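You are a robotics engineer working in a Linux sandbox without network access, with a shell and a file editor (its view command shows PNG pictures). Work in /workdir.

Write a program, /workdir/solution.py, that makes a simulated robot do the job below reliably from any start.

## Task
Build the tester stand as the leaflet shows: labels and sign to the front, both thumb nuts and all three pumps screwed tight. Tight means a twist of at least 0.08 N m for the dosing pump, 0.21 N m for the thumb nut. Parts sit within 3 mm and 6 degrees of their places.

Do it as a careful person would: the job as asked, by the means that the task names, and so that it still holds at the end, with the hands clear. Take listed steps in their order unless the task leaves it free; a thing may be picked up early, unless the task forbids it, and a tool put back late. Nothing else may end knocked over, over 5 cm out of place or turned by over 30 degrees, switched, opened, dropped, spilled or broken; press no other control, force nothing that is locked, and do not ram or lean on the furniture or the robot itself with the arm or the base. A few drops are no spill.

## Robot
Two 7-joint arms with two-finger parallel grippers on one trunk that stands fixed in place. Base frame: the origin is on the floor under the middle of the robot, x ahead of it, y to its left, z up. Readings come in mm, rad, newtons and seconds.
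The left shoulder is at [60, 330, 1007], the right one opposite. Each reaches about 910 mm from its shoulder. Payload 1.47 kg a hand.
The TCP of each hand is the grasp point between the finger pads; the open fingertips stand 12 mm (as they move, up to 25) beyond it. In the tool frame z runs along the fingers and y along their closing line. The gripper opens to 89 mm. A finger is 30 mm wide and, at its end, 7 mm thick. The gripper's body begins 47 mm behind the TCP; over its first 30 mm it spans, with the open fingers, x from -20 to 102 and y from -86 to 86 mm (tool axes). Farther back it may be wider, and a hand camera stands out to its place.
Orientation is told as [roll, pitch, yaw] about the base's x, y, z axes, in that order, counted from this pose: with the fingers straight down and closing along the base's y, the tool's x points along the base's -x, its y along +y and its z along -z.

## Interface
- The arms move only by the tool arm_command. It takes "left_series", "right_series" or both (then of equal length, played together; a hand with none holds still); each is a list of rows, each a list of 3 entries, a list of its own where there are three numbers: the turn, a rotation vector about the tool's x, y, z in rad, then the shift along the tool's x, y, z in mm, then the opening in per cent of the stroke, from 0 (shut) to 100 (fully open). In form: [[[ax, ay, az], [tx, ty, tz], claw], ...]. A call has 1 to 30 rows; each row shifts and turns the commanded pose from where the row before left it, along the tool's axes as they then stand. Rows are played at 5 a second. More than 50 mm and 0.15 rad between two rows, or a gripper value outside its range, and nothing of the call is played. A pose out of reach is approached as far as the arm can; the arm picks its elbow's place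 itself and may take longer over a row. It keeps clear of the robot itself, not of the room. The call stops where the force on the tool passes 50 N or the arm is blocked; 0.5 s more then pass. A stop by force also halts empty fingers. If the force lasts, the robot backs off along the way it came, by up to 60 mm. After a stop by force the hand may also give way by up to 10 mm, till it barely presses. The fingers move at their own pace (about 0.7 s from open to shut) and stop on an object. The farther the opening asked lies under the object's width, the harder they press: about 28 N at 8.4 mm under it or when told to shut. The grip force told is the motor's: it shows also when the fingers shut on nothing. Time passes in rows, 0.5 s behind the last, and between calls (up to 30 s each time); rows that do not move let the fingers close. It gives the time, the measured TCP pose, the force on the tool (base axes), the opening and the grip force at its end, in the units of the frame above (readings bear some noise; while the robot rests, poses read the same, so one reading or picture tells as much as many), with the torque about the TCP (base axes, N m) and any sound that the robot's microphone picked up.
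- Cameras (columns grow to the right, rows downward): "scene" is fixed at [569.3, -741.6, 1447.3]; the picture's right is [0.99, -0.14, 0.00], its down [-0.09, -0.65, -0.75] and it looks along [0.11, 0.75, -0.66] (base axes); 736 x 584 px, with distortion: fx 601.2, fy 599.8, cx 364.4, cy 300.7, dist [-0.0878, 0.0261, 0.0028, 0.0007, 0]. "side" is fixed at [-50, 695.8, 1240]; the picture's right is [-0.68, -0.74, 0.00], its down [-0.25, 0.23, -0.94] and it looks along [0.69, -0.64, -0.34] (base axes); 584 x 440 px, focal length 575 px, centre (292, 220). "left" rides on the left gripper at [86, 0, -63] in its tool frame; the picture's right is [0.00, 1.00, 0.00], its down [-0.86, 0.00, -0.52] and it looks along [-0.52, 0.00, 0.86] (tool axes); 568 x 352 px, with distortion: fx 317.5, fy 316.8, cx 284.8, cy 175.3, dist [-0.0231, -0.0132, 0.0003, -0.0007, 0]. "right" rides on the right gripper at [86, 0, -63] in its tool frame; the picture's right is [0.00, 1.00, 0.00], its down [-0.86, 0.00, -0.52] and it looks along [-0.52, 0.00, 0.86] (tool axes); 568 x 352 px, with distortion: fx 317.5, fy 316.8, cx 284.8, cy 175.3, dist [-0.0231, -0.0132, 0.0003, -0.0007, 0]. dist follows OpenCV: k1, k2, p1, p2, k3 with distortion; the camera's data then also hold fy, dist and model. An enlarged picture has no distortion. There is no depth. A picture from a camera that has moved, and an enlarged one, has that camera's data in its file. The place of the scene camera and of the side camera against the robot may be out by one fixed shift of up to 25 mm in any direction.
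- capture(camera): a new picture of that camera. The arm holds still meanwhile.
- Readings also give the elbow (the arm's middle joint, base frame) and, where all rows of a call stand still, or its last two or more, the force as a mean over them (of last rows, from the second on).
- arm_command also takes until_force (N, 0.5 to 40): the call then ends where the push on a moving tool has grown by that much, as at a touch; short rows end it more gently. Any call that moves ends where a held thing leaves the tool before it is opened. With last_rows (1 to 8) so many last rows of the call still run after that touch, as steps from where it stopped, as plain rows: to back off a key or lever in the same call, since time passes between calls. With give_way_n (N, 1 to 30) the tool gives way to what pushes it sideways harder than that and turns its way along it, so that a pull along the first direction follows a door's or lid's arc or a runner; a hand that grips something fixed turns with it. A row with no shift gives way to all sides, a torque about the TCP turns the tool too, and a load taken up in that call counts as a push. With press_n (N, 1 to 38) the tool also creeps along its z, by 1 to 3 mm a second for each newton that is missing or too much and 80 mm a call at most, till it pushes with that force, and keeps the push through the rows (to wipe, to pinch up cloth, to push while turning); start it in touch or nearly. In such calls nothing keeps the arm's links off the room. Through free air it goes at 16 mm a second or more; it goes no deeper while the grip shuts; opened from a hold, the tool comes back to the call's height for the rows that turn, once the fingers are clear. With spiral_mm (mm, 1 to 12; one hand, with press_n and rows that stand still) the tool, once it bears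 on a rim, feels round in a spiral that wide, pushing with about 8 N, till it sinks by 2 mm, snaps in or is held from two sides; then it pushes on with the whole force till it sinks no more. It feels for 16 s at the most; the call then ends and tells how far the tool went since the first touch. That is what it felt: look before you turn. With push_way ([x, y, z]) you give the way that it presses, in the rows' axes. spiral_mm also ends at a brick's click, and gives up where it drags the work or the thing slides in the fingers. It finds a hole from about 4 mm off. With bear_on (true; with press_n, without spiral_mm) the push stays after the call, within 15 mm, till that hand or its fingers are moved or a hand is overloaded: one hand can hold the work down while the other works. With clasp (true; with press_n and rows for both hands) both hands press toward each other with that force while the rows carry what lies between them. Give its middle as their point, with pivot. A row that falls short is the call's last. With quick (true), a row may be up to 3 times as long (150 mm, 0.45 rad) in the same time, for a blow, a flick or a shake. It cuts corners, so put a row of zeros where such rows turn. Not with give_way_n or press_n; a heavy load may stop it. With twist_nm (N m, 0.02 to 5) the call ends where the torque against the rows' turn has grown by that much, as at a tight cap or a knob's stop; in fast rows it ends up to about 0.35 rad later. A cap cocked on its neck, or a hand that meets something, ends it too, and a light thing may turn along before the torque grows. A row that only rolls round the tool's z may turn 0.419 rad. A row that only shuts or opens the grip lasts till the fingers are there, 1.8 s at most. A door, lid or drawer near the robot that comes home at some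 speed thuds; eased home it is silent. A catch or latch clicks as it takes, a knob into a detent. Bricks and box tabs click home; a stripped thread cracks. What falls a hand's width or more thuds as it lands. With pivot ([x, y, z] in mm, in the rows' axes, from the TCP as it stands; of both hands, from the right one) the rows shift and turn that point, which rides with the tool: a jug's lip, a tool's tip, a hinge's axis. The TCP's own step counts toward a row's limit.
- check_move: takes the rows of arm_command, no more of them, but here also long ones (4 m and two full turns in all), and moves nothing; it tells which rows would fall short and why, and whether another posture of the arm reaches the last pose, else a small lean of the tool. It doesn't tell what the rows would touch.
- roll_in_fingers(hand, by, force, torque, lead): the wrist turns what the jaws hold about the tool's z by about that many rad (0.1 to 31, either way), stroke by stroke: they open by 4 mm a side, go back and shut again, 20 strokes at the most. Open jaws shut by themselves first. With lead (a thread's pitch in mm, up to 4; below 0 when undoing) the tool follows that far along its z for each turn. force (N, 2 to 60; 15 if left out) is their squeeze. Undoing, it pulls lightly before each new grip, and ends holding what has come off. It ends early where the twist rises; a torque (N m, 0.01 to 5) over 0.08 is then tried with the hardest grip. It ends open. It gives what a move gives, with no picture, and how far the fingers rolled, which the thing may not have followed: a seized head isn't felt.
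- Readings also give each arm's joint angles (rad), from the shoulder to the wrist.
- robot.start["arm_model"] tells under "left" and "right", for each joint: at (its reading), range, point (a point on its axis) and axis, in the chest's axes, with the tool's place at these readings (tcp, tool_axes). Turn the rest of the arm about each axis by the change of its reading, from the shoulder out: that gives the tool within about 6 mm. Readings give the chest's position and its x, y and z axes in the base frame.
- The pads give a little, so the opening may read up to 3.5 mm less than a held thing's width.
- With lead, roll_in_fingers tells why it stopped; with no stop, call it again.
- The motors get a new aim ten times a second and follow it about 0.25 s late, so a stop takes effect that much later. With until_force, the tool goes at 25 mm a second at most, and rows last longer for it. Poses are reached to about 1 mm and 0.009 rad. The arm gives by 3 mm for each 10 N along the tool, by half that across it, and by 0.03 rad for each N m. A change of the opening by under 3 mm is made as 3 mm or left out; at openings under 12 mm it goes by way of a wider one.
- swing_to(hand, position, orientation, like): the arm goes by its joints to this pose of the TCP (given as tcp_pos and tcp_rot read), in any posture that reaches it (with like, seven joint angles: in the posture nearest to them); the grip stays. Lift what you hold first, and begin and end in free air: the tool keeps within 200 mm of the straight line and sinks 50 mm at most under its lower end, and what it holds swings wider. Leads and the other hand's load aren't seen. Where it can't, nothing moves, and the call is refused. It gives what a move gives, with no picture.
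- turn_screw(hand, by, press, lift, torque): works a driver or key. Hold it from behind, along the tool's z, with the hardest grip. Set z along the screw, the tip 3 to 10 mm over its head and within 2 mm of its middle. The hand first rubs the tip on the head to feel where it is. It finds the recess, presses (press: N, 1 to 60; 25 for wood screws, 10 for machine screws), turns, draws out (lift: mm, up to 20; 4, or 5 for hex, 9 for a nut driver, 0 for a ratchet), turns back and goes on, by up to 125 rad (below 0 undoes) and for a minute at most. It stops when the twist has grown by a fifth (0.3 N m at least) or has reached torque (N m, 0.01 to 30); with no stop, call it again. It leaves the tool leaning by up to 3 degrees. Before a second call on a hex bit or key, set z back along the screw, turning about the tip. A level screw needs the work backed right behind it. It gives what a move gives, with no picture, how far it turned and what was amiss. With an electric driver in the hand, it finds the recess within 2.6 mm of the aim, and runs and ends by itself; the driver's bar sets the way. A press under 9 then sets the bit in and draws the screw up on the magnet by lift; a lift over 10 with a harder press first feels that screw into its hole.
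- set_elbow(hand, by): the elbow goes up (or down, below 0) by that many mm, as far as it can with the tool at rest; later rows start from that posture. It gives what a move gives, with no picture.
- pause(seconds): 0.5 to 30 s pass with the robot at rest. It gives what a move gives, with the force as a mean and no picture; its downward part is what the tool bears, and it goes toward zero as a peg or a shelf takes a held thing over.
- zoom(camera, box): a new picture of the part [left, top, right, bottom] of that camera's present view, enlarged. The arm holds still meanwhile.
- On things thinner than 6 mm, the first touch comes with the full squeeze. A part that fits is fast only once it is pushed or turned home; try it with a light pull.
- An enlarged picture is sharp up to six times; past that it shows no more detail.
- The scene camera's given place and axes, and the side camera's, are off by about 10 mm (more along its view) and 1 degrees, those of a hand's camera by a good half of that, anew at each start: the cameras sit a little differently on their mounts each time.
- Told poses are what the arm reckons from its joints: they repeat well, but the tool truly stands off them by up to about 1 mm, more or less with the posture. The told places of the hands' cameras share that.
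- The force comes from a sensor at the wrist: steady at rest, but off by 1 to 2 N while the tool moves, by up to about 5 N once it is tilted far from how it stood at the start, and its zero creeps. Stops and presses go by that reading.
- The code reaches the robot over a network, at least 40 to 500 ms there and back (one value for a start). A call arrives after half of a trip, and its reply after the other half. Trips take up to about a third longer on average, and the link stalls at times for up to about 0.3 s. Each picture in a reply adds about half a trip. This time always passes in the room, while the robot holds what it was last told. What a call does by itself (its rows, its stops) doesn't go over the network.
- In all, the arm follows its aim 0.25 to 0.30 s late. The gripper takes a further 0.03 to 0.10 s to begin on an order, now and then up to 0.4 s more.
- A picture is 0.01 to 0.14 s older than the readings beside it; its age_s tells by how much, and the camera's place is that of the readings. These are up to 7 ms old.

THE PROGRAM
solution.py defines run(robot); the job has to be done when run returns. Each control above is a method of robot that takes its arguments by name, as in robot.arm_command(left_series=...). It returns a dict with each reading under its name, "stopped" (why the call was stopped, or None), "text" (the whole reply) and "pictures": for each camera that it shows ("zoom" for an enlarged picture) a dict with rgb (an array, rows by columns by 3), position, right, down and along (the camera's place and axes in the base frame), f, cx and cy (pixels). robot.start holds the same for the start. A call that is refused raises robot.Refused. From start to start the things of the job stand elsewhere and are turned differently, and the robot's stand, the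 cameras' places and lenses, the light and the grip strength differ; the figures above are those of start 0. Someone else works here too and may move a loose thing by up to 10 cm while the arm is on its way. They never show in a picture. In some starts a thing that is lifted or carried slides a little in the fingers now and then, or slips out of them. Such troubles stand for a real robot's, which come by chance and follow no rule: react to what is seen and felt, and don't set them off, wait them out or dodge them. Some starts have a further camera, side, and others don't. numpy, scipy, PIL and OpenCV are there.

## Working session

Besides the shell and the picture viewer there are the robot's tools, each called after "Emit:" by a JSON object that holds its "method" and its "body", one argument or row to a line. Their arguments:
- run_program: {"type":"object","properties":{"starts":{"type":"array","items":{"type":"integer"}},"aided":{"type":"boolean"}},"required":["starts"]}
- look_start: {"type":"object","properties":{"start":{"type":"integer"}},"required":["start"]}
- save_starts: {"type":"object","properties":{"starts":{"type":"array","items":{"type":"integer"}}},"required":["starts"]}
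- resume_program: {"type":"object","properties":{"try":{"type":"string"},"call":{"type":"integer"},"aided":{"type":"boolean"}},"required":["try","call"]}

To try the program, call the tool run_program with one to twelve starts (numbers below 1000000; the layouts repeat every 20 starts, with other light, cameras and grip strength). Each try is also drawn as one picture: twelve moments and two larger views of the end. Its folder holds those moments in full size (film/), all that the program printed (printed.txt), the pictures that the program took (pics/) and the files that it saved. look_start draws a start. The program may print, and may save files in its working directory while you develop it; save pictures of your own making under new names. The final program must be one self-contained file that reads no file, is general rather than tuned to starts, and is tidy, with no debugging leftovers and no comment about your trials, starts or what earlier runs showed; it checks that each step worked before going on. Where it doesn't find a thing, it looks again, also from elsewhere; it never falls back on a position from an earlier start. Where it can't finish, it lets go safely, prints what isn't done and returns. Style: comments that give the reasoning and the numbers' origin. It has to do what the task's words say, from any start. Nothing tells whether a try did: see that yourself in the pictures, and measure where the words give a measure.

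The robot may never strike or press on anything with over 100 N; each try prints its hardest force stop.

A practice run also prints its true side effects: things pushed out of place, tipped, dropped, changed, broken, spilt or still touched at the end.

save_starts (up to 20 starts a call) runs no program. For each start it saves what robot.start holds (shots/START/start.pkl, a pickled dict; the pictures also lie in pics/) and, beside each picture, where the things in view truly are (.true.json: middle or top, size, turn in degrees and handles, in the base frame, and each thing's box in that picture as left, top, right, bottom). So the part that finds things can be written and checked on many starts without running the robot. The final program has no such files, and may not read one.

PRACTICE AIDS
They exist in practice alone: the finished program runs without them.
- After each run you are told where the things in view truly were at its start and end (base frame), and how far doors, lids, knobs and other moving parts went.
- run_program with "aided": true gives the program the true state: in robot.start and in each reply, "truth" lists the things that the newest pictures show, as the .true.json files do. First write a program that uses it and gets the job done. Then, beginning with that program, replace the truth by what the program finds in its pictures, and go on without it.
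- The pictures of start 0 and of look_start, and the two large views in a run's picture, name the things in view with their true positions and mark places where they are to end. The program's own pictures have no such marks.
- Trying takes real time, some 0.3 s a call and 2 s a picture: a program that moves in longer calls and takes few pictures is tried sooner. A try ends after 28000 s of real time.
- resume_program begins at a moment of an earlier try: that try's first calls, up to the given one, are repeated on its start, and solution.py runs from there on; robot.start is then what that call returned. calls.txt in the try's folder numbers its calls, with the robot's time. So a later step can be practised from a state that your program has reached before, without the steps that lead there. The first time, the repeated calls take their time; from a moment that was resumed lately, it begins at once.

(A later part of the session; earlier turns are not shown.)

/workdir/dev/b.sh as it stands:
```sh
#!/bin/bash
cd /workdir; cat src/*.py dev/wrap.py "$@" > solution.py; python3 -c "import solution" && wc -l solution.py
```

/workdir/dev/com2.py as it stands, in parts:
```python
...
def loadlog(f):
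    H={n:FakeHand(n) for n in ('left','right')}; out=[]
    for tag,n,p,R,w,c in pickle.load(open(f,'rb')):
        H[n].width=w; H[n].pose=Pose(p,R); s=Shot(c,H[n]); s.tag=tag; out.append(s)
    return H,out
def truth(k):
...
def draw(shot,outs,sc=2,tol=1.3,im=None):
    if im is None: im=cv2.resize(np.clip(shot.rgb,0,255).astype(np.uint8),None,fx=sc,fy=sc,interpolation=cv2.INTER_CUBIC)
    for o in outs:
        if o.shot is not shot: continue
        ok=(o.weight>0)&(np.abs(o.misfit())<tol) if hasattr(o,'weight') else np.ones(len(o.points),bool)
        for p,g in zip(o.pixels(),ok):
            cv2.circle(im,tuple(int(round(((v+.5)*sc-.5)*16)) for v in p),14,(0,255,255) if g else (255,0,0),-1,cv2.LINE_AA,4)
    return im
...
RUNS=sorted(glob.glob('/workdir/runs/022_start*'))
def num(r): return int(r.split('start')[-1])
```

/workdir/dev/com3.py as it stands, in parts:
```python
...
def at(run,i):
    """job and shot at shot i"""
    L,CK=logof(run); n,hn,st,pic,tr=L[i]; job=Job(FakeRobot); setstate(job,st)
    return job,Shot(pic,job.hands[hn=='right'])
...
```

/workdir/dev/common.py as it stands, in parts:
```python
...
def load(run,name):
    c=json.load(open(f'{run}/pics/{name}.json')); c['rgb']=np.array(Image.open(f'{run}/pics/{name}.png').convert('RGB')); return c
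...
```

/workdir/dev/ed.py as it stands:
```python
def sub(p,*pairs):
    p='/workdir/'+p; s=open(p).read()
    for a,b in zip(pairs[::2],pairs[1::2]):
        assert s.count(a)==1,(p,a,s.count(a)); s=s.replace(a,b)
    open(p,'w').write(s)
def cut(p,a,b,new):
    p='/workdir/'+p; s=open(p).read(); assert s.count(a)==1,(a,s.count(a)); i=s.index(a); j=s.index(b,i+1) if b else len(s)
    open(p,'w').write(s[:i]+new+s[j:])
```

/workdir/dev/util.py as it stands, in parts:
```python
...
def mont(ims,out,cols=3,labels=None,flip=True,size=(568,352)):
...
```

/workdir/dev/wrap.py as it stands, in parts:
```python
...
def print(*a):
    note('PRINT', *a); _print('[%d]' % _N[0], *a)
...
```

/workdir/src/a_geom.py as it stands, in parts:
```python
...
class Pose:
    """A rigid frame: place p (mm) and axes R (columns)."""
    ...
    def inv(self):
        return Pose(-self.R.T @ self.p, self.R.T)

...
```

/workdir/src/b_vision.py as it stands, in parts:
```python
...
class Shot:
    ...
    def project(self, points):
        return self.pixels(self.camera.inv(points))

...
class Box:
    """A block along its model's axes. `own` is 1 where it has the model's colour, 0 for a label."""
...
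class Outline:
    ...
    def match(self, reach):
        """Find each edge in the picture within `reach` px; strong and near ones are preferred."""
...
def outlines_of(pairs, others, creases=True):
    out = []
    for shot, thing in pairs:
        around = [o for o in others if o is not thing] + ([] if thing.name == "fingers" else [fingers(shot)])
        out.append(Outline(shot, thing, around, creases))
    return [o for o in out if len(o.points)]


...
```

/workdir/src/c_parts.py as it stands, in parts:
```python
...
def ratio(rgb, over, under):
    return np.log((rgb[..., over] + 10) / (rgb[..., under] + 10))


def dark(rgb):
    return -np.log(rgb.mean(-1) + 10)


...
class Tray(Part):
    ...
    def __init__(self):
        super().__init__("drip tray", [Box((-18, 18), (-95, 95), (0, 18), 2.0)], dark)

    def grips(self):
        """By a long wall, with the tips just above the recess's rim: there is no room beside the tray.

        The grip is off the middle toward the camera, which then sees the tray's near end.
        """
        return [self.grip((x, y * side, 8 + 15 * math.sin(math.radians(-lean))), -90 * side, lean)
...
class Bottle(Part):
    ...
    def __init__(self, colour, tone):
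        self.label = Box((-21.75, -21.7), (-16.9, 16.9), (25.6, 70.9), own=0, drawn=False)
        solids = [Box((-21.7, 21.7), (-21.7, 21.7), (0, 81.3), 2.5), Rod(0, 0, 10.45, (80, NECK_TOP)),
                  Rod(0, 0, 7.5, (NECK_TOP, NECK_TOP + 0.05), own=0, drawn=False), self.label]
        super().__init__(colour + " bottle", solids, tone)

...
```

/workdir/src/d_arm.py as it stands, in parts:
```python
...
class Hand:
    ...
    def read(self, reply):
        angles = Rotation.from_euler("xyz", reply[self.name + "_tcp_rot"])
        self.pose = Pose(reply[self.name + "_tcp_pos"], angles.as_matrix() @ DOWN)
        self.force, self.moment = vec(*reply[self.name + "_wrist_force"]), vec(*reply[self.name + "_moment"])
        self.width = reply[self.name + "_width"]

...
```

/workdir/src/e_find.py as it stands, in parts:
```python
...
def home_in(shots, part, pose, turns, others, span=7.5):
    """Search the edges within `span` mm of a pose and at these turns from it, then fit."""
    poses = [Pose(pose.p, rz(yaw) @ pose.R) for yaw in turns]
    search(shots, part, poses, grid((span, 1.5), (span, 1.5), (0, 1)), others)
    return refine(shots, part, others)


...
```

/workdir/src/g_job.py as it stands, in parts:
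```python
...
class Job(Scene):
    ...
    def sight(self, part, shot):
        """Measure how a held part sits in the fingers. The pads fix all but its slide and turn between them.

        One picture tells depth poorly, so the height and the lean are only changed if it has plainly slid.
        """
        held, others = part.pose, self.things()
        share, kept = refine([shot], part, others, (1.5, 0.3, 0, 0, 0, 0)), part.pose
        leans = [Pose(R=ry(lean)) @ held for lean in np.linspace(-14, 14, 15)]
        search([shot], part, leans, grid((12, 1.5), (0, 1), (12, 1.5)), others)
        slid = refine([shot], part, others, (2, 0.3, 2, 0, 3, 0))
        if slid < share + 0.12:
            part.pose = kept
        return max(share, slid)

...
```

```bash
cd /workdir && python3 - <<'E'
exec(open('dev/ed.py').read())
sub('src/c_parts.py','Box((-21.75, -21.7), (-16.9','Box((-21.45, -21.4), (-16.9','Box((-21.7, 21.7), (-21.7, 21.7), (0, 81.3), 2.5)','Box((-21.4, 21.4), (-21.4, 21.4), (0, 81.3), 2.8)')
E
cat > /tmp/a.py <<'E'
exec(open('dev/com3.py').read())
M=pickle.load(open('dev/mounts2.pkl','rb'))
D=[]
for r in RUNS:
    H,S=loadlog(r+'/log.pkl'); T=truth(num(r))
    for h in H.values(): h.mount=Pose(*M[num(r),h.name])
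    D.append(([s for s in S if s.tag=='side2' and s.hand.name=='right'],T,[t for t in T if 'tray' in t.name][0]))
j,s=at('025_start0',10); T=truth(0); D.append(([s],T,[t for t in T if 'tray' in t.name][0]))
def test(name,f,solids=None):
    out=[]
    for ss,T,t in D:
        p=Tray(); p.shade=f
        if solids: p.solids=solids; p.creases=True
        a=home_in(ss,p,t.pose,(-3,0,3),[q for q in T if q is not t],span=4.5); d=t.pose.inv@p.pose
        out.append((a,d.p[0],d.p[1],d.yaw))
    out=np.array(out); print(name,'share',out[:,0].mean().round(2),out[:,0].min().round(2),'mean',out[:-1,1:].mean(0),'sd',out[:-1,1:].std(0),'last',out[-1])
test('dark',dark)
for k in (2,4,8):
    test('d+%d'%k,lambda c:dark(c)+k*ratio(c,2,0))
    test('clip+%d'%k,lambda c:-np.log(np.maximum(c.mean(-1),75)+10)+k*ratio(c,2,0))
h=[Box((-18,-15.3),(-95,95),(0,18),1.2),Box((15.3,18),(-95,95),(0,18),1.2),Box((-18,18),(-95,-92.3),(0,18),1.2),Box((-18,18),(92.3,95),(0,18),1.2),Box((-17,17),(-94,94),(0,2.5),drawn=False)]
test('hollow',dark,h);test('hollow4',lambda c:dark(c)+4*ratio(c,2,0),h)
E
python3 /tmp/a.py
```

```text
dark share 0.67 0.49 mean [ 2.64  0.14 -0.32] sd [1.72 0.9  0.97] last [ 0.55  2.09 -1.13 -0.24]
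d+2 share 0.9 0.56 mean [ 1.56  0.14 -0.18] sd [1.02 0.85 1.22] last [ 0.73  0.27 -1.11 -0.14]
clip+2 share 0.82 0.67 mean [0.08 0.09 0.29] sd [1.3  0.9  0.36] last [ 0.88 -0.3  -1.14 -0.04]
d+4 share 0.86 0.47 mean [ 1.09  0.11 -0.08] sd [1.14 0.85 1.26] last [ 0.9  -0.1  -1.15 -0.23]
clip+4 share 0.82 0.67 mean [0.07 0.09 0.29] sd [1.3  0.9  0.36] last [ 0.88 -0.3  -1.14 -0.04]
d+8 share 0.79 0.49 mean [ 0.55  0.1  -0.04] sd [1.63 0.87 1.26] last [ 0.89 -0.21 -1.16 -0.16]
clip+8 share 0.82 0.67 mean [0.07 0.09 0.29] sd [1.3  0.9  0.36] last [ 0.89 -0.3  -1.14 -0.04]
hollow share 0.51 0.3 mean [ 1.97 -0.1  -0.69] sd [1.64 0.88 1.52] last [ 0.48  1.98 -0.73 -0.4 ]
hollow4 share 0.7 0.31 mean [ 0.35 -0.08 -0.26] sd [1.32 0.91 1.15] last [ 0.85 -0.27 -0.8  -0.31]
```

```bash
cd /workdir && cat > /tmp/b.py <<'E'
exec(open('/tmp/a.py').read().split("test('dark'")[0])
f=lambda c:-np.log(np.maximum(c.mean(-1),75)+10)+4*ratio(c,2,0)
ims=[]
for ss,T,t in D:
    p=Tray(); p.shade=f
    a=home_in(ss,p,t.pose,(-3,0,3),[q for q in T if q is not t],span=4.5); print(round(a,2),t.pose.inv@p.pose)
    o=outlines_of([(ss[0],p)],T[:1]); [x.match(2) for x in o]
    c=(ss[0].project(p.pose.p)*3).astype(int); im=draw(ss[0],o,sc=3); im=np.pad(im,((400,400),(400,400),(0,0)))
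    ims.append(im[c[1]+400-300:c[1]+400+300,c[0]+400-130:c[0]+400+130])
mont(ims[:12],'pics/m.png',cols=6,flip=False,size=None)
E
python3 /tmp/b.py
```

```text
0.67 (0.8, 1.1, 0.0; yaw 0.5, tilt 0.0)
0.68 (-3.5, 0.4, 0.0; yaw -0.4, tilt 0.0)
0.74 (-0.6, 0.6, 0.0; yaw 0.9, tilt 0.0)
0.78 (0.1, 1.7, 0.0; yaw 0.4, tilt 0.0)
0.84 (-0.7, -1.1, 0.0; yaw -0.0, tilt 0.0)
0.97 (1.9, -0.0, 0.0; yaw 0.5, tilt 0.0)
0.77 (-0.1, 0.2, 0.0; yaw 0.0, tilt 0.0)
0.83 (0.4, -0.4, 0.0; yaw 0.1, tilt 0.0)
0.76 (0.3, 0.2, 0.0; yaw 0.6, tilt 0.0)
0.99 (1.5, 0.8, 0.0; yaw 0.7, tilt 0.0)
0.88 (-0.0, -1.3, 0.0; yaw -0.0, tilt 0.0)
0.91 (0.7, -1.2, 0.0; yaw 0.1, tilt 0.0)
0.88 (-0.3, -1.1, 0.0; yaw -0.0, tilt 0.0)
```

View /workdir/pics/m.png

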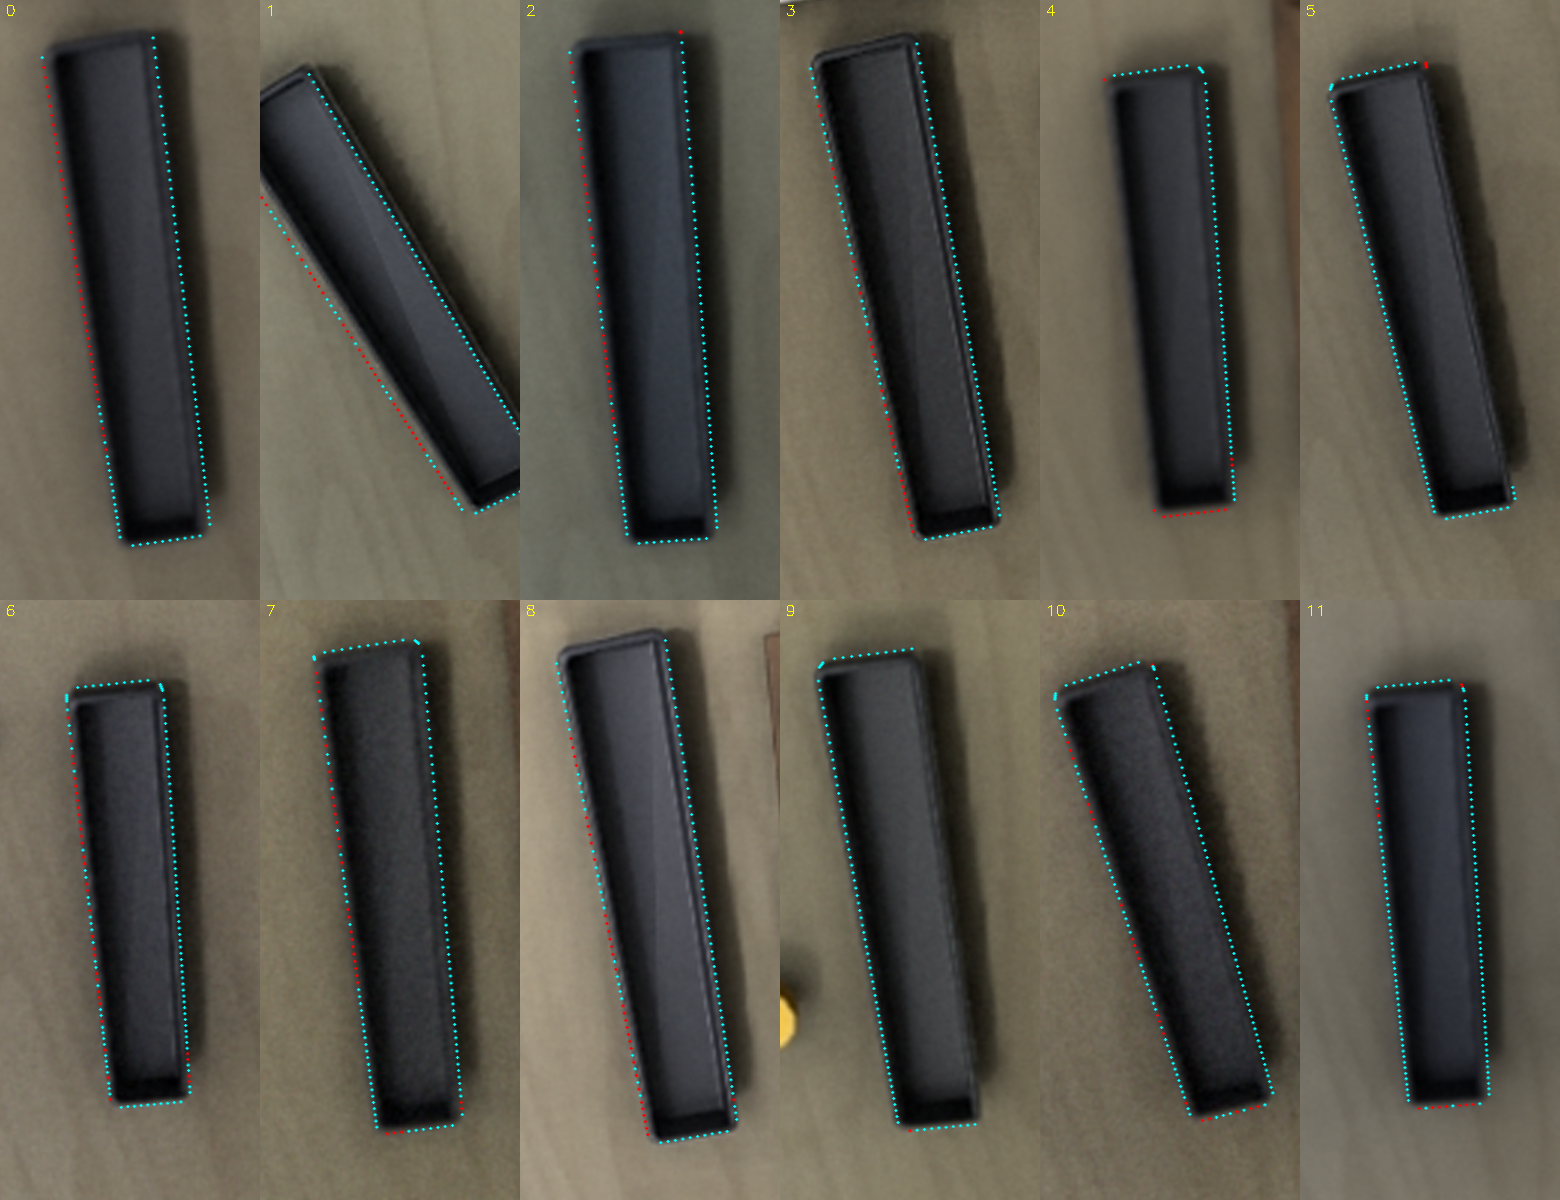

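```bash
cd /workdir && python3 - <<'E'
exec(open('dev/ed.py').read())
sub('src/c_parts.py','''(0, 18), 2.0)], dark)

''','''(0, 18), 2.0)], dark)

    def shade(self, rgb):
        """Its own shadow is darker than its rim (about 65 grey levels), but keeps the bench's warm hue."""
        return dark(np.maximum(rgb, 75)) + 4 * ratio(rgb, 2, 0)

''')
sub('src/g_job.py','''        if slid < share + 0.12:
''','''        if slid < share + 0.15:
''')
E
dev/b.sh
```

```text
1613 solution.py
```

Emit:
{"method": "run_program", "body": {
  "starts": [0,41,42,44]
}}

```text
start 0: the program ran to its end; ended at 322 s after 194 calls; force stops 0; side effects: ts nut1 is still touched; picture: runs/026_start0/film.png
truly, at the start (base frame, mm): tester bottle middle [586.0, 307.0, 792.0], turned -70.0 degrees; tester bottle middle [567.0, 406.0, 792.0], turned -103.0 degrees; tester bottle middle [568.0, 216.0, 792.0], turned -81.0 degrees; locking plate middle [685.0, 330.0, 758.0], turned -90.0 degrees; drip tray middle [638.0, -281.0, 749.0], turned -87.0 degrees; tester sign middle [770.0, 290.0, 841.0], turned -90.0 degrees; dosing pump middle [748.0, -230.0, 812.0], turned -90.0 degrees; dosing pump middle [748.0, -300.0, 812.0], turned -90.0 degrees; dosing pump middle [748.0, -370.0, 812.0], turned -90.0 degrees; thumb nut middle [558.0, -235.0, 748.0], turned -74.0 degrees; thumb nut middle [586.0, -297.0, 748.0], turned -90.0 degrees
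truly, at the end (base frame, mm): tester bottle middle [710.0, 71.0, 806.0], turned -90.0 degrees; tester bottle middle [710.0, -1.0, 806.0], turned -90.0 degrees; tester bottle middle [711.0, -72.0, 806.0], turned -90.0 degrees; locking plate middle [711.0, 0.0, 839.0], turned -90.0 degrees; drip tray middle [659.0, 0.0, 763.0], turned -90.0 degrees; tester sign middle [772.0, 290.0, 841.0], turned -90.0 degrees; dosing pump middle [748.0, -230.0, 812.0], turned -90.0 degrees; dosing pump middle [748.0, -300.0, 812.0], turned -90.0 degrees; dosing pump middle [748.0, -370.0, 812.0], turned -90.0 degrees; thumb nut middle [558.0, -235.0, 748.0], turned -74.0 degrees; thumb nut middle [711.0, -126.0, 904.0], turned -114.0 degrees; tester stand base middle [700.0, 0.0, 801.0], turned -90.0 degrees; leaflet middle [1039.0, -78.0, 873.0], turned -84.0 degrees
[72] trouble: the green bottle stopped 19.9 mm above its seat
[82] trouble: the green bottle stopped 19.8 mm above its seat
[134] trouble: the fingers shut to 14.9 mm on the thumb nut
[155] trouble: the thumb nut stopped 12.9 mm above its seat
[165] trouble: the thumb nut stopped 12.4 mm above its seat
[179] trouble: the thumb nut stopped 9.6 mm above its seat
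[186] trouble: the thumb nut stopped 14.0 mm above its seat
[193] trouble: the thumb nut stopped 13.9 mm above its seat
Traceback (most recent call last):
  File "solution.py", line 1607, in run
    _run(_Spy(robot))
    ~~~~^^^^^^^^^^^^^
  File "solution.py", line 1542, in run
    job.persist(part, step, where)
    ~~~~~~~~~~~^^^^^^^^^^^^^^^^^^^
  File "solution.py", line 1597, in _persist2
    note('==== STEP', part.name, 'call', _N[0]); _CK.append((_N[0], _state(self))); return _persist(self, part, *a)
                                                                                           ~~~~~~~~^^^^^^^^^^^^^^^^
  File "solution.py", line 1403, in persist
    raise Trouble("the %s could not be fitted" % part.name)
<run_path>.Trouble: the thumb nut could not be fitted

calls 194 shots 36 wall 342

start 41: the program ran to its end; ended at 152 s after 83 calls; force stops 0; side effects: ts drip is still touched; picture: runs/026_start41/film.png
truly, at the start (base frame, mm): tester bottle middle [608.0, 303.0, 792.0], turned -88.0 degrees; tester bottle middle [572.0, 406.0, 792.0], turned -137.0 degrees; tester bottle middle [577.0, 151.0, 792.0], turned -111.0 degrees; locking plate middle [685.0, 330.0, 758.0], turned -90.0 degrees; drip tray middle [664.0, -268.0, 749.0], turned -91.0 degrees; tester sign middle [770.0, 290.0, 841.0], turned -90.0 degrees; dosing pump middle [748.0, -230.0, 812.0], turned -90.0 degrees; dosing pump middle [748.0, -300.0, 812.0], turned -90.0 degrees; dosing pump middle [748.0, -370.0, 812.0], turned -90.0 degrees; thumb nut middle [583.0, -94.0, 748.0], turned -74.0 degrees; thumb nut middle [550.0, -201.0, 748.0], turned -91.0 degrees; tester stand base middle [700.0, 0.0, 801.0], turned -90.0 degrees
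truly, at the end (base frame, mm): tester bottle middle [608.0, 303.0, 792.0], turned -88.0 degrees; tester bottle middle [572.0, 406.0, 792.0], turned -137.0 degrees; tester bottle middle [577.0, 151.0, 792.0], turned -111.0 degrees; locking plate middle [685.0, 330.0, 758.0], turned -90.0 degrees; drip tray middle [658.0, 1.0, 781.0], turned -91.0 degrees; tester sign middle [770.0, 290.0, 841.0], turned -90.0 degrees; dosing pump middle [748.0, -230.0, 812.0], turned -90.0 degrees; dosing pump middle [748.0, -300.0, 812.0], turned -90.0 degrees; dosing pump middle [748.0, -370.0, 812.0], turned -90.0 degrees; thumb nut middle [583.0, -94.0, 748.0], turned -74.0 degrees; thumb nut middle [550.0, -201.0, 748.0], turned -91.0 degrees; tester stand base middle [700.0, 0.0, 801.0], turned -90.0 degrees; leaflet middle [998.0, 82.0, 873.0], turned -99.0 degrees
[44] trouble: the drip tray stopped 4.8 mm above its seat
[52] trouble: the drip tray stopped 4.6 mm above its seat
[59] trouble: the drip tray stopped 5.0 mm above its seat
[66] trouble: the drip tray stopped 5.1 mm above its seat
[75] trouble: the drip tray stopped 4.9 mm above its seat
[82] trouble: the drip tray stopped 4.0 mm above its seat
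Traceback (most recent call last):
  File "solution.py", line 1607, in run
    _run(_Spy(robot))
    ~~~~^^^^^^^^^^^^^
  File "solution.py", line 1542, in run
    job.persist(part, step, where)
    ~~~~~~~~~~~^^^^^^^^^^^^^^^^^^^
  File "solution.py", line 1597, in _persist2
    note('==== STEP', part.name, 'call', _N[0]); _CK.append((_N[0], _state(self))); return _persist(self, part, *a)
                                                                                           ~~~~~~~~^^^^^^^^^^^^^^^^
  File "solution.py", line 1403, in persist
    raise Trouble("the %s could not be fitted" % part.name)
<run_path>.Trouble: the drip tray could not be fitted

calls 83 shots 19 wall 159

start 42: the program ran to its end; ended at 323 s after 180 calls; force stops 0; side effects: ts nut1 is still touched; picture: runs/026_start42/film.png
truly, at the start (base frame, mm): tester bottle middle [580.0, 296.0, 792.0], turned -68.0 degrees; tester bottle middle [542.0, 411.0, 792.0], turned -118.0 degrees; tester bottle middle [553.0, 110.0, 792.0], turned -99.0 degrees; locking plate middle [685.0, 330.0, 758.0], turned -90.0 degrees; drip tray middle [615.0, -262.0, 749.0], turned -104.0 degrees; tester sign middle [770.0, 290.0, 841.0], turned -90.0 degrees; dosing pump middle [748.0, -230.0, 812.0], turned -90.0 degrees; dosing pump middle [748.0, -300.0, 812.0], turned -90.0 degrees; dosing pump middle [748.0, -370.0, 812.0], turned -90.0 degrees; thumb nut middle [542.0, -121.0, 748.0], turned -97.0 degrees; thumb nut middle [535.0, -291.0, 748.0], turned -105.0 degrees
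truly, at the end (base frame, mm): tester bottle middle [709.0, 72.0, 806.0], turned -91.0 degrees; tester bottle middle [708.0, -1.0, 806.0], turned -91.0 degrees; tester bottle middle [708.0, -72.0, 806.0], turned -91.0 degrees; locking plate middle [709.0, 0.0, 839.0], turned -91.0 degrees; drip tray middle [658.0, 0.0, 763.0], turned -90.0 degrees; tester sign middle [772.0, 290.0, 841.0], turned -90.0 degrees; dosing pump middle [748.0, -230.0, 812.0], turned -90.0 degrees; dosing pump middle [748.0, -300.0, 812.0], turned -90.0 degrees; dosing pump middle [748.0, -370.0, 812.0], turned -90.0 degrees; thumb nut middle [542.0, -121.0, 748.0], turned -97.0 degrees; thumb nut middle [710.0, -126.0, 890.0], turned -113.0 degrees; tester stand base middle [699.0, 0.0, 801.0], turned -91.0 degrees; leaflet middle [1045.0, 23.0, 873.0], turned -100.0 degrees
[141] trouble: the thumb nut stopped 3.1 mm above its seat
[148] trouble: the thumb nut stopped 3.2 mm above its seat
[155] trouble: the thumb nut stopped 3.1 mm above its seat
[165] trouble: the thumb nut stopped 3.1 mm above its seat
[172] trouble: the thumb nut stopped 3.1 mm above its seat
[179] trouble: the thumb nut stopped 3.1 mm above its seat
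Traceback (most recent call last):
  File "solution.py", line 1607, in run
    _run(_Spy(robot))
    ~~~~^^^^^^^^^^^^^
  File "solution.py", line 1542, in run
    job.persist(part, step, where)
    ~~~~~~~~~~~^^^^^^^^^^^^^^^^^^^
  File "solution.py", line 1597, in _persist2
    note('==== STEP', part.name, 'call', _N[0]); _CK.append((_N[0], _state(self))); return _persist(self, part, *a)
                                                                                           ~~~~~~~~^^^^^^^^^^^^^^^^
  File "solution.py", line 1403, in persist
    raise Trouble("the %s could not be fitted" % part.name)
<run_path>.Trouble: the thumb nut could not be fitted

calls 180 shots 35 wall 346

start 44: the program ran to its end; ended at 924 s after 496 calls; force stops 0; side effects: ts sign is still touched; picture: runs/026_start44/film.png
truly, at the start (base frame, mm): tester bottle middle [574.0, 296.0, 792.0], turned -74.0 degrees; tester bottle middle [609.0, 414.0, 792.0], turned -105.0 degrees; tester bottle middle [559.0, 200.0, 792.0], turned -104.0 degrees; locking plate middle [685.0, 330.0, 758.0], turned -90.0 degrees; drip tray middle [651.0, -296.0, 749.0], turned -89.0 degrees; tester sign middle [770.0, 290.0, 841.0], turned -90.0 degrees; dosing pump middle [748.0, -230.0, 812.0], turned -90.0 degrees; dosing pump middle [748.0, -300.0, 812.0], turned -90.0 degrees; dosing pump middle [748.0, -370.0, 812.0], turned -90.0 degrees; thumb nut middle [549.0, -212.0, 748.0], turned -61.0 degrees; thumb nut middle [577.0, -282.0, 748.0], turned -76.0 degrees; tester stand base middle [700.0, 0.0, 801.0], turned -90.0 degrees
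truly, at the end (base frame, mm): tester bottle middle [710.0, 72.0, 806.0], turned -92.0 degrees; tester bottle middle [710.0, 0.0, 806.0], turned -91.0 degrees; tester bottle middle [710.0, -72.0, 806.0], turned -92.0 degrees; locking plate middle [710.0, -2.0, 839.0], turned -90.0 degrees; drip tray middle [660.0, -1.0, 763.0], turned -90.0 degrees; tester sign middle [754.0, -2.0, 884.0], turned -90.0 degrees; dosing pump middle [703.0, 72.0, 827.0], turned -92.0 degrees; dosing pump middle [703.0, 0.0, 827.0], turned -91.0 degrees; dosing pump middle [703.0, -72.0, 827.0], turned -92.0 degrees; thumb nut middle [710.0, 126.0, 850.0], turned -81.0 degrees; thumb nut middle [710.0, -126.0, 850.0], turned -96.0 degrees; tester stand base middle [700.0, 0.0, 801.0], turned -90.0 degrees; leaflet middle [957.0, 123.0, 873.0], turned -83.0 degrees
[85] trouble: the green bottle stopped 18.0 mm above its seat
[96] trouble: the green bottle stopped 17.5 mm above its seat
[106] trouble: the green bottle stopped 17.2 mm above its seat
[113] trouble: the green bottle stopped 17.9 mm above its seat
[123] trouble: the green bottle stopped 18.7 mm above its seat
[230] thumb nut turned 2190 yaw -31
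[313] thumb nut turned 2175 yaw -15
[331] trouble: the dosing pump stopped 5.3 mm above its seat
[377] dosing pump turned 727 yaw -7
[429] dosing pump turned 717 yaw 3
[484] dosing pump turned 726 yaw -6
calls 496 shots 58 wall 1024
```

```bash
cd /workdir; cut -c1-170 runs/026_start41/trace.txt | sed -n '/^25 t/,/^60 t/p'
```

```text
25 t=69.1 arm_ l n=20  (519.5, 357.2, 924.6; yaw 43.2, tilt 14.0) F[ 0.2 -0.4  0.1] M[0.06 0.02 0.01] w=88.8
26 t=0.0 capt l shot 10
   # refine ('green bottle', (573.7, 407.0, 736.5; yaw 43.3, tilt 0.0)) 0.89 cpu 0.0 
   # face_label ('green bottle', (573.7, 407.0, 736.5; yaw 43.3, tilt 0.0)) False cpu 0.0 
27 t=76.2 arm_ l n=30  (523.0, 441.0, 924.5; yaw -97.7, tilt 14.1) F[ 0.  -0.4  0.1] M[ 0.06 -0.01  0.  ] w=88.8
28 t=78.5 arm_ l n=8  (524.7, 460.5, 924.6; yaw -46.7, tilt 14.1) F[ 0.  -0.4  0. ] M[0.05 0.   0.01] w=88.8
29 t=0.0 capt l shot 11
   # refine ('green bottle', (573.9, 403.9, 736.5; yaw 43.2, tilt 0.0)) 0.91 cpu 0.0 
   # face_label ('green bottle', (573.9, 403.9, 736.5; yaw -46.8, tilt 0.0)) True cpu 0.0 
   # face_label ('orange bottle', (576.8, 151.5, 736.5; yaw -20.4, tilt 0.0)) True cpu 0.0 
   # ==== STEP drip tray call 29
30 t=83.4 arm_ l n=19  (479.8, 398.7, 1022.1; yaw 179.9, tilt 0.3) F[ 0.2 -0.1 -0.3] M[0.02 0.02 0.  ] w=88.8
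31 t=86.7 arm_ r n=13  (644.5, -237.9, 837.5; yaw -91.2, tilt 0.3) F[0.1 0.3 0. ] M[-0.05  0.01  0.01] w=88.8
32 t=0.0 capt r shot 12
   # refine ('drip tray', (661.2, -272.7, 736.5; yaw -1.6, tilt 0.0)) 0.83 cpu 0.0 
33 t=88.4 arm_ r n=1  (644.3, -237.8, 837.7; yaw -91.2, tilt 0.3) F[0.1 0.4 0. ] M[-0.06 -0.01  0.01] w=14.4
34 t=89.5 arm_ r n=2  (644.6, -240.3, 823.4; yaw -91.5, tilt 0.0) F[0.2 0.3 0.1] M[-0.04  0.02  0.01] w=14.4
35 t=93.2 arm_ r n=15 {'until_force': 4.0} (645.5, -239.7, 769.2; yaw -91.5, tilt 0.1) F[0.1 0.5 0.1] M[-0.07  0.01  0.01] w=14.4
36 t=94.2 arm_ r n=1  (645.5, -239.4, 769.0; yaw -91.5, tilt 0.0) F[0.  0.5 0.1] M[-0.07  0.02  0.  ] w=2.8
37 t=95.5 arm_ r n=3  (644.7, -241.0, 783.5; yaw -91.5, tilt 0.1) F[ 0.1  0.3 -0.3] M[-0.02  0.01  0.01] w=2.8
38 t=100.3 arm_ r n=18  (639.6, 32.4, 808.7; yaw -90.6, tilt 0.1) F[-0.1  0.1  0. ] M[ 0.   -0.02  0.01] w=2.8
39 t=0.0 capt r shot 13
   # align 0.8 cpu 0.1 (697.8, -1.0, 736.5; yaw -0.1, tilt 0.0)
   # refine ('drip tray', (-31.6, 16.9, 32.5; yaw -90.0, tilt 0.0)) 0.74 cpu 0.0 
   # refine ('drip tray', (-28.1, 16.9, 39.9; yaw -90.0, tilt 5.0)) 0.85 cpu 0.0 
   # sight ('drip tray', (-31.6, 16.9, 32.5; yaw -90.0, tilt 0.0)) 0.85 cpu 0.1 
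40 t=101.9 arm_ r n=3  (640.1, 31.3, 792.5; yaw -90.0, tilt 0.1) F[ 0.6  0.3 -0.1] M[-0.05 -0.02  0.08] w=3.2
41 t=103.0 arm_ r n=2  (639.8, 30.8, 792.1; yaw -89.9, tilt 0.2) F[ 1.1  0.4 -0.2] M[-0.05 -0.01  0.12] w=3.2
42 t=104.5 arm_ r n=5 {'until_force': 4.0} (639.9, 30.8, 788.0; yaw -90.1, tilt 0.2) F[1.7 0.3 0.3] M[ 0.03 -0.05  0.21] w=3.2 STOP stopped in row 4 (right hand): the for
43 t=105.6 arm_ r n=2  (639.6, 30.5, 789.7; yaw -90.1, tilt 0.5) F[ 2.3  0.  -0.9] M[ 0.06 -0.05  0.27] w=3.2
44 t=107.1 arm_ r n=6 {'until_force': 4.0} (640.2, 30.9, 787.7; yaw -90.3, tilt 0.2) F[ 1.  -0.1  0.9] M[ 0.05 -0.04  0.19] w=3.2 STOP stopped in row 4 (right hand): the 
   # short drip tray 4.8
   # PRINT trouble: the drip tray stopped 4.8 mm above its seat
45 t=108.6 arm_ r n=3  (639.0, 30.7, 803.8; yaw -90.3, tilt 0.3) F[-0.2  0.  -0.8] M[ 0.01 -0.03  0.01] w=2.8
46 t=109.8 arm_ r n=2  (640.4, 29.7, 809.0; yaw -90.2, tilt 0.3) F[-0.1  0.3 -0.6] M[-0.03 -0.02  0.  ] w=2.8
47 t=0.0 capt r shot 14
   # align 0.87 cpu 0.1 (697.6, -1.3, 736.5; yaw -0.2, tilt 0.0)
   # refine ('drip tray', (-31.0, 16.8, 32.5; yaw -90.0, tilt 0.0)) 0.7 cpu 0.0 
   # refine ('drip tray', (-28.5, 16.9, 39.1; yaw -90.0, tilt 3.5)) 0.82 cpu 0.0 
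   # sight ('drip tray', (-31.0, 16.8, 32.5; yaw -90.0, tilt 0.0)) 0.82 cpu 0.1 
48 t=111.5 arm_ r n=3  (639.7, 30.5, 792.8; yaw -90.1, tilt 0.3) F[0.6 0.4 0.4] M[-0.08 -0.01  0.08] w=2.8
49 t=112.5 arm_ r n=2  (639.8, 29.9, 791.6; yaw -90.1, tilt 0.3) F[ 0.8  0.5 -0.1] M[ 0.   -0.13  0.19] w=3.2
50 t=113.9 arm_ r n=4 {'until_force': 4.0} (640.4, 30.3, 788.1; yaw -90.2, tilt 0.2) F[0.7 0.7 0.6] M[-0.13 -0.02  0.1 ] w=3.2 STOP stopped in row 3 (right hand): the for
51 t=115.0 arm_ r n=2  (639.7, 30.0, 789.8; yaw -90.1, tilt 0.3) F[ 1.2 -0.1 -0.7] M[-0.01 -0.09  0.18] w=3.2
52 t=116.5 arm_ r n=6 {'until_force': 4.0} (640.5, 30.7, 787.8; yaw -90.2, tilt 0.3) F[0.8 0.1 0.4] M[-0.06 -0.03  0.12] w=3.2 STOP stopped in row 4 (right hand): the for
   # short drip tray 4.6
   # PRINT trouble: the drip tray stopped 4.6 mm above its seat
53 t=117.7 arm_ r n=3  (639.3, 30.3, 803.5; yaw -90.4, tilt 0.2) F[ 0.3  0.3 -0.6] M[-0.02  0.05  0.01] w=2.8
54 t=118.9 arm_ r n=2  (640.7, 29.5, 809.2; yaw -90.4, tilt 0.2) F[-0.2  0.3 -0.6] M[-0.03 -0.02  0.01] w=2.8
55 t=0.0 capt r shot 15
   # align 0.91 cpu 0.1 (697.5, -1.3, 736.5; yaw -0.3, tilt 0.0)
   # refine ('drip tray', (-30.6, 16.7, 32.5; yaw -90.0, tilt 0.0)) 0.78 cpu 0.0 
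   # refine ('drip tray', (-29.7, 16.6, 38.6; yaw -90.0, tilt 3.2)) 0.9 cpu 0.0 
   # sight ('drip tray', (-30.6, 16.7, 32.5; yaw -90.0, tilt 0.0)) 0.9 cpu 0.1 
56 t=120.5 arm_ r n=3  (639.3, 29.5, 791.8; yaw -89.8, tilt 0.7) F[ 0.5  0.2 -0.5] M[-0.01 -0.03  0.08] w=3.2
57 t=121.9 arm_ r n=4 {'until_force': 4.0} (640.0, 29.5, 787.9; yaw -90.1, tilt 0.3) F[ 1.1 -0.2  0.1] M[-0.07 -0.01  0.13] w=3.2 STOP stopped in row 4 (right hand): the 
58 t=123.0 arm_ r n=2  (640.3, 30.0, 789.5; yaw -90.2, tilt 0.2) F[ 1.   0.4 -0.8] M[ 0.   -0.01  0.11] w=3.2
59 t=124.5 arm_ r n=6 {'until_force': 4.0} (640.6, 30.2, 788.0; yaw -90.3, tilt 0.2) F[0.3 0.2 0.1] M[ 0.   -0.01  0.06] w=2.8 STOP stopped in row 4 (right hand): the for
   # short drip tray 5.0
   # PRINT trouble: the drip tray stopped 5.0 mm above its seat
60 t=125.8 arm_ r n=3  (640.3, 29.9, 803.8; yaw -90.4, tilt 0.2) F[-0.1  0.5 -0.6] M[-0.05 -0.01  0.  ] w=2.8
```

```bash
cd /workdir && cut -c1-150 runs/026_start44/trace.txt | sed -n '/^72 t/,/^100 t/p'; grep -n "calibrate" runs/026_*/trace.txt | cut -c1-140
```

```text
72 t=0.0 capt l shot 20
   # refine ('green bottle', (608.6, 414.6, 739.0; yaw -13.9, tilt 0.0)) 0.81 cpu 0.0 
73 t=153.6 arm_ l n=1  (603.6, 415.4, 889.4; yaw 168.0, tilt 16.0) F[-0.2 -1.1  0.7] M[0.18 0.01 0.04] w=54.7
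74 t=154.7 arm_ l n=2  (602.0, 416.2, 874.8; yaw 166.5, tilt 16.0) F[ 0.1 -1.   0.7] M[0.18 0.06 0.02] w=54.7
75 t=158.4 arm_ l n=15 {'until_force': 4.0} (601.5, 416.0, 819.6; yaw 166.0, tilt 15.8) F[-0.1 -0.7  0.7] M[0.12 0.02 0.03] w=54.7
76 t=159.5 arm_ l n=1  (601.6, 416.1, 819.9; yaw 166.0, tilt 15.8) F[ 0.5 -0.7  1.6] M[0.14 0.1  0.04] w=42.8
77 t=161.0 arm_ l n=4  (601.9, 416.6, 849.5; yaw 166.0, tilt 15.9) F[ 0.3 -1.  -0.6] M[0.18 0.11 0.04] w=42.8
78 t=167.8 arm_ l n=27  (702.4, -2.5, 875.4; yaw 179.6, tilt 16.3) F[ 0.1 -0.7 -1.1] M[0.12 0.05 0.03] w=42.8
79 t=0.0 capt l shot 21
   # align 0.74 cpu 0.1 (700.2, -0.1, 739.0; yaw -0.1, tilt 0.0)
   # refine ('green bottle', (-16.2, -0.1, 79.4; yaw 180.0, tilt 16.0)) 0.84 cpu 0.0 
   # refine ('green bottle', (-15.1, -0.0, 80.2; yaw 180.0, tilt 14.0)) 0.87 cpu 0.0 
   # sight ('green bottle', (-16.2, -0.1, 79.4; yaw 180.0, tilt 16.0)) 0.87 cpu 0.2 
80 t=169.6 arm_ l n=3  (703.6, 0.0, 858.7; yaw -179.9, tilt 15.8) F[ 0.1 -0.6 -1.2] M[0.11 0.05 0.04] w=42.8
81 t=170.7 arm_ l n=2  (704.6, -0.5, 859.5; yaw -179.9, tilt 15.8) F[-0.2 -0.8 -0.7] M[0.13 0.03 0.04] w=42.8
82 t=171.8 arm_ l n=2  (703.5, 0.1, 858.8; yaw 179.6, tilt 16.3) F[ 0.3 -0.4 -1. ] M[0.08 0.09 0.01] w=42.8
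83 t=173.3 arm_ l n=9 {'until_force': 4.0} (703.1, 0.1, 850.9; yaw 179.7, tilt 16.0) F[-0.9 -0.5 -1. ] M[0.1  0.19 0.05] w=42.8 STOP stopped in row 4 
84 t=174.4 arm_ l n=2  (703.8, 0.3, 853.9; yaw 179.6, tilt 16.3) F[ 0.  -0.9 -1.4] M[0.14 0.02 0.03] w=42.8
85 t=175.8 arm_ l n=13 {'until_force': 4.0} (703.0, 0.1, 851.7; yaw -179.9, tilt 16.2) F[-0.9 -0.4  0. ] M[0.07 0.07 0.  ] w=42.8 STOP stopped in row 
   # short green bottle 18.0
   # PRINT trouble: the green bottle stopped 18.0 mm above its seat
86 t=177.3 arm_ l n=4  (704.1, 0.4, 883.1; yaw -179.9, tilt 16.0) F[-0.1 -0.6 -1. ] M[0.1  0.02 0.02] w=42.8
87 t=178.4 arm_ l n=2  (704.0, -0.2, 876.4; yaw -179.9, tilt 16.0) F[-0.1 -0.8 -1.1] M[0.13 0.03 0.02] w=42.8
88 t=0.0 capt l shot 22
   # align 0.65 cpu 0.1 (699.9, 0.0, 739.0; yaw -0.1, tilt 0.0)
   # refine ('green bottle', (-16.5, -0.1, 79.4; yaw 180.0, tilt 16.0)) 0.85 cpu 0.0 
   # refine ('green bottle', (-15.1, -0.0, 80.1; yaw 180.0, tilt 14.0)) 0.89 cpu 0.0 
   # sight ('green bottle', (-16.5, -0.1, 79.4; yaw 180.0, tilt 16.0)) 0.89 cpu 0.1 
89 t=180.2 arm_ l n=3  (704.0, 0.6, 859.1; yaw 179.7, tilt 16.1) F[ 0.2 -0.5 -1.2] M[0.1  0.05 0.01] w=42.8
90 t=181.3 arm_ l n=2  (703.3, -0.6, 858.1; yaw 179.7, tilt 16.1) F[ 0.  -0.5 -1. ] M[0.1  0.05 0.02] w=42.8
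91 t=182.4 arm_ l n=2  (704.1, 0.1, 858.9; yaw -179.8, tilt 15.8) F[-0.3 -0.9 -1.2] M[ 0.14 -0.01  0.04] w=42.8
92 t=183.9 arm_ l n=9 {'until_force': 4.0} (704.4, 0.6, 852.8; yaw 179.8, tilt 15.7) F[-0.2 -0.3 -0.7] M[0.09 0.14 0.02] w=42.8 STOP stopped in row 4 
93 t=185.1 arm_ l n=2  (704.5, 0.2, 854.5; yaw 179.7, tilt 15.8) F[ 0.  -0.7 -1.1] M[0.12 0.04 0.02] w=42.8
94 t=186.5 arm_ l n=13 {'until_force': 4.0} (703.5, -0.6, 851.7; yaw 179.8, tilt 15.7) F[-1.1 -0.8  0.2] M[0.15 0.08 0.04] w=42.8 STOP stopped in row 
95 t=187.6 arm_ l n=2  (703.9, 0.3, 853.9; yaw 179.7, tilt 15.8) F[-0.4 -0.6 -1.3] M[ 0.11 -0.01  0.02] w=42.8
96 t=189.0 arm_ l n=13 {'until_force': 4.0} (703.3, -0.1, 851.4; yaw 179.8, tilt 15.7) F[-0.9 -0.5 -1. ] M[0.12 0.09 0.05] w=42.8 STOP stopped in row 
   # short green bottle 17.5
   # PRINT trouble: the green bottle stopped 17.5 mm above its seat
97 t=190.5 arm_ l n=4  (704.7, 0.2, 883.5; yaw 179.8, tilt 15.8) F[ 0.  -0.7 -0.9] M[0.12 0.04 0.03] w=42.8
98 t=191.6 arm_ l n=2  (703.5, -0.7, 876.6; yaw -179.6, tilt 16.2) F[ 0.  -0.9 -1.1] M[0.15 0.03 0.04] w=42.8
99 t=0.0 capt l shot 23
   # align 0.67 cpu 0.1 (699.9, 0.1, 739.0; yaw 0.0, tilt 0.0)
   # refine ('green bottle', (-16.5, -0.1, 79.4; yaw 180.0, tilt 16.0)) 0.84 cpu 0.0 
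   # refine ('green bottle', (-15.2, -0.0, 80.1; yaw 180.0, tilt 14.0)) 0.92 cpu 0.0 
   # sight ('green bottle', (-16.5, -0.1, 79.4; yaw 180.0, tilt 16.0)) 0.92 cpu 0.2 
100 t=193.6 arm_ l n=3  (703.8, 0.3, 858.3; yaw 179.8, tilt 16.0) F[-0.2 -0.8 -0.9] M[0.13 0.01 0.02] w=42.8
runs/026_start0/trace.txt:16:   # calibrate ('base', (699.6, 0.3, 739.4; yaw 0.1, tilt 0.0)) 0.88 cpu 1.1 
runs/026_start0/trace.txt:29:   # calibrate ('base', (699.4, -0.2, 738.8; yaw 0.4, tilt 0.0)) 0.91 cpu 1.1 
runs/026_start41/trace.txt:16:   # calibrate ('base', (699.8, -0.9, 739.8; yaw -0.0, tilt 0.0)) 0.89 cpu 1.1 
runs/026_start41/trace.txt:29:   # calibrate ('base', (697.1, -0.3, 736.5; yaw -0.5, tilt 0.0)) 0.93 cpu 1.1 
runs/026_start42/trace.txt:16:   # calibrate ('base', (699.8, -0.5, 739.4; yaw -0.0, tilt 0.0)) 0.9 cpu 1.1 
runs/026_start42/trace.txt:29:   # calibrate ('base', (701.7, -0.0, 740.9; yaw 0.2, tilt 0.0)) 0.87 cpu 1.1 
runs/026_start44/trace.txt:16:   # calibrate ('base', (700.3, -0.1, 739.5; yaw -0.1, tilt 0.0)) 0.91 cpu 1.1 
runs/026_start44/trace.txt:29:   # calibrate ('base', (699.5, -1.7, 739.0; yaw -0.1, tilt 0.0)) 0.9 cpu 1.1 
```

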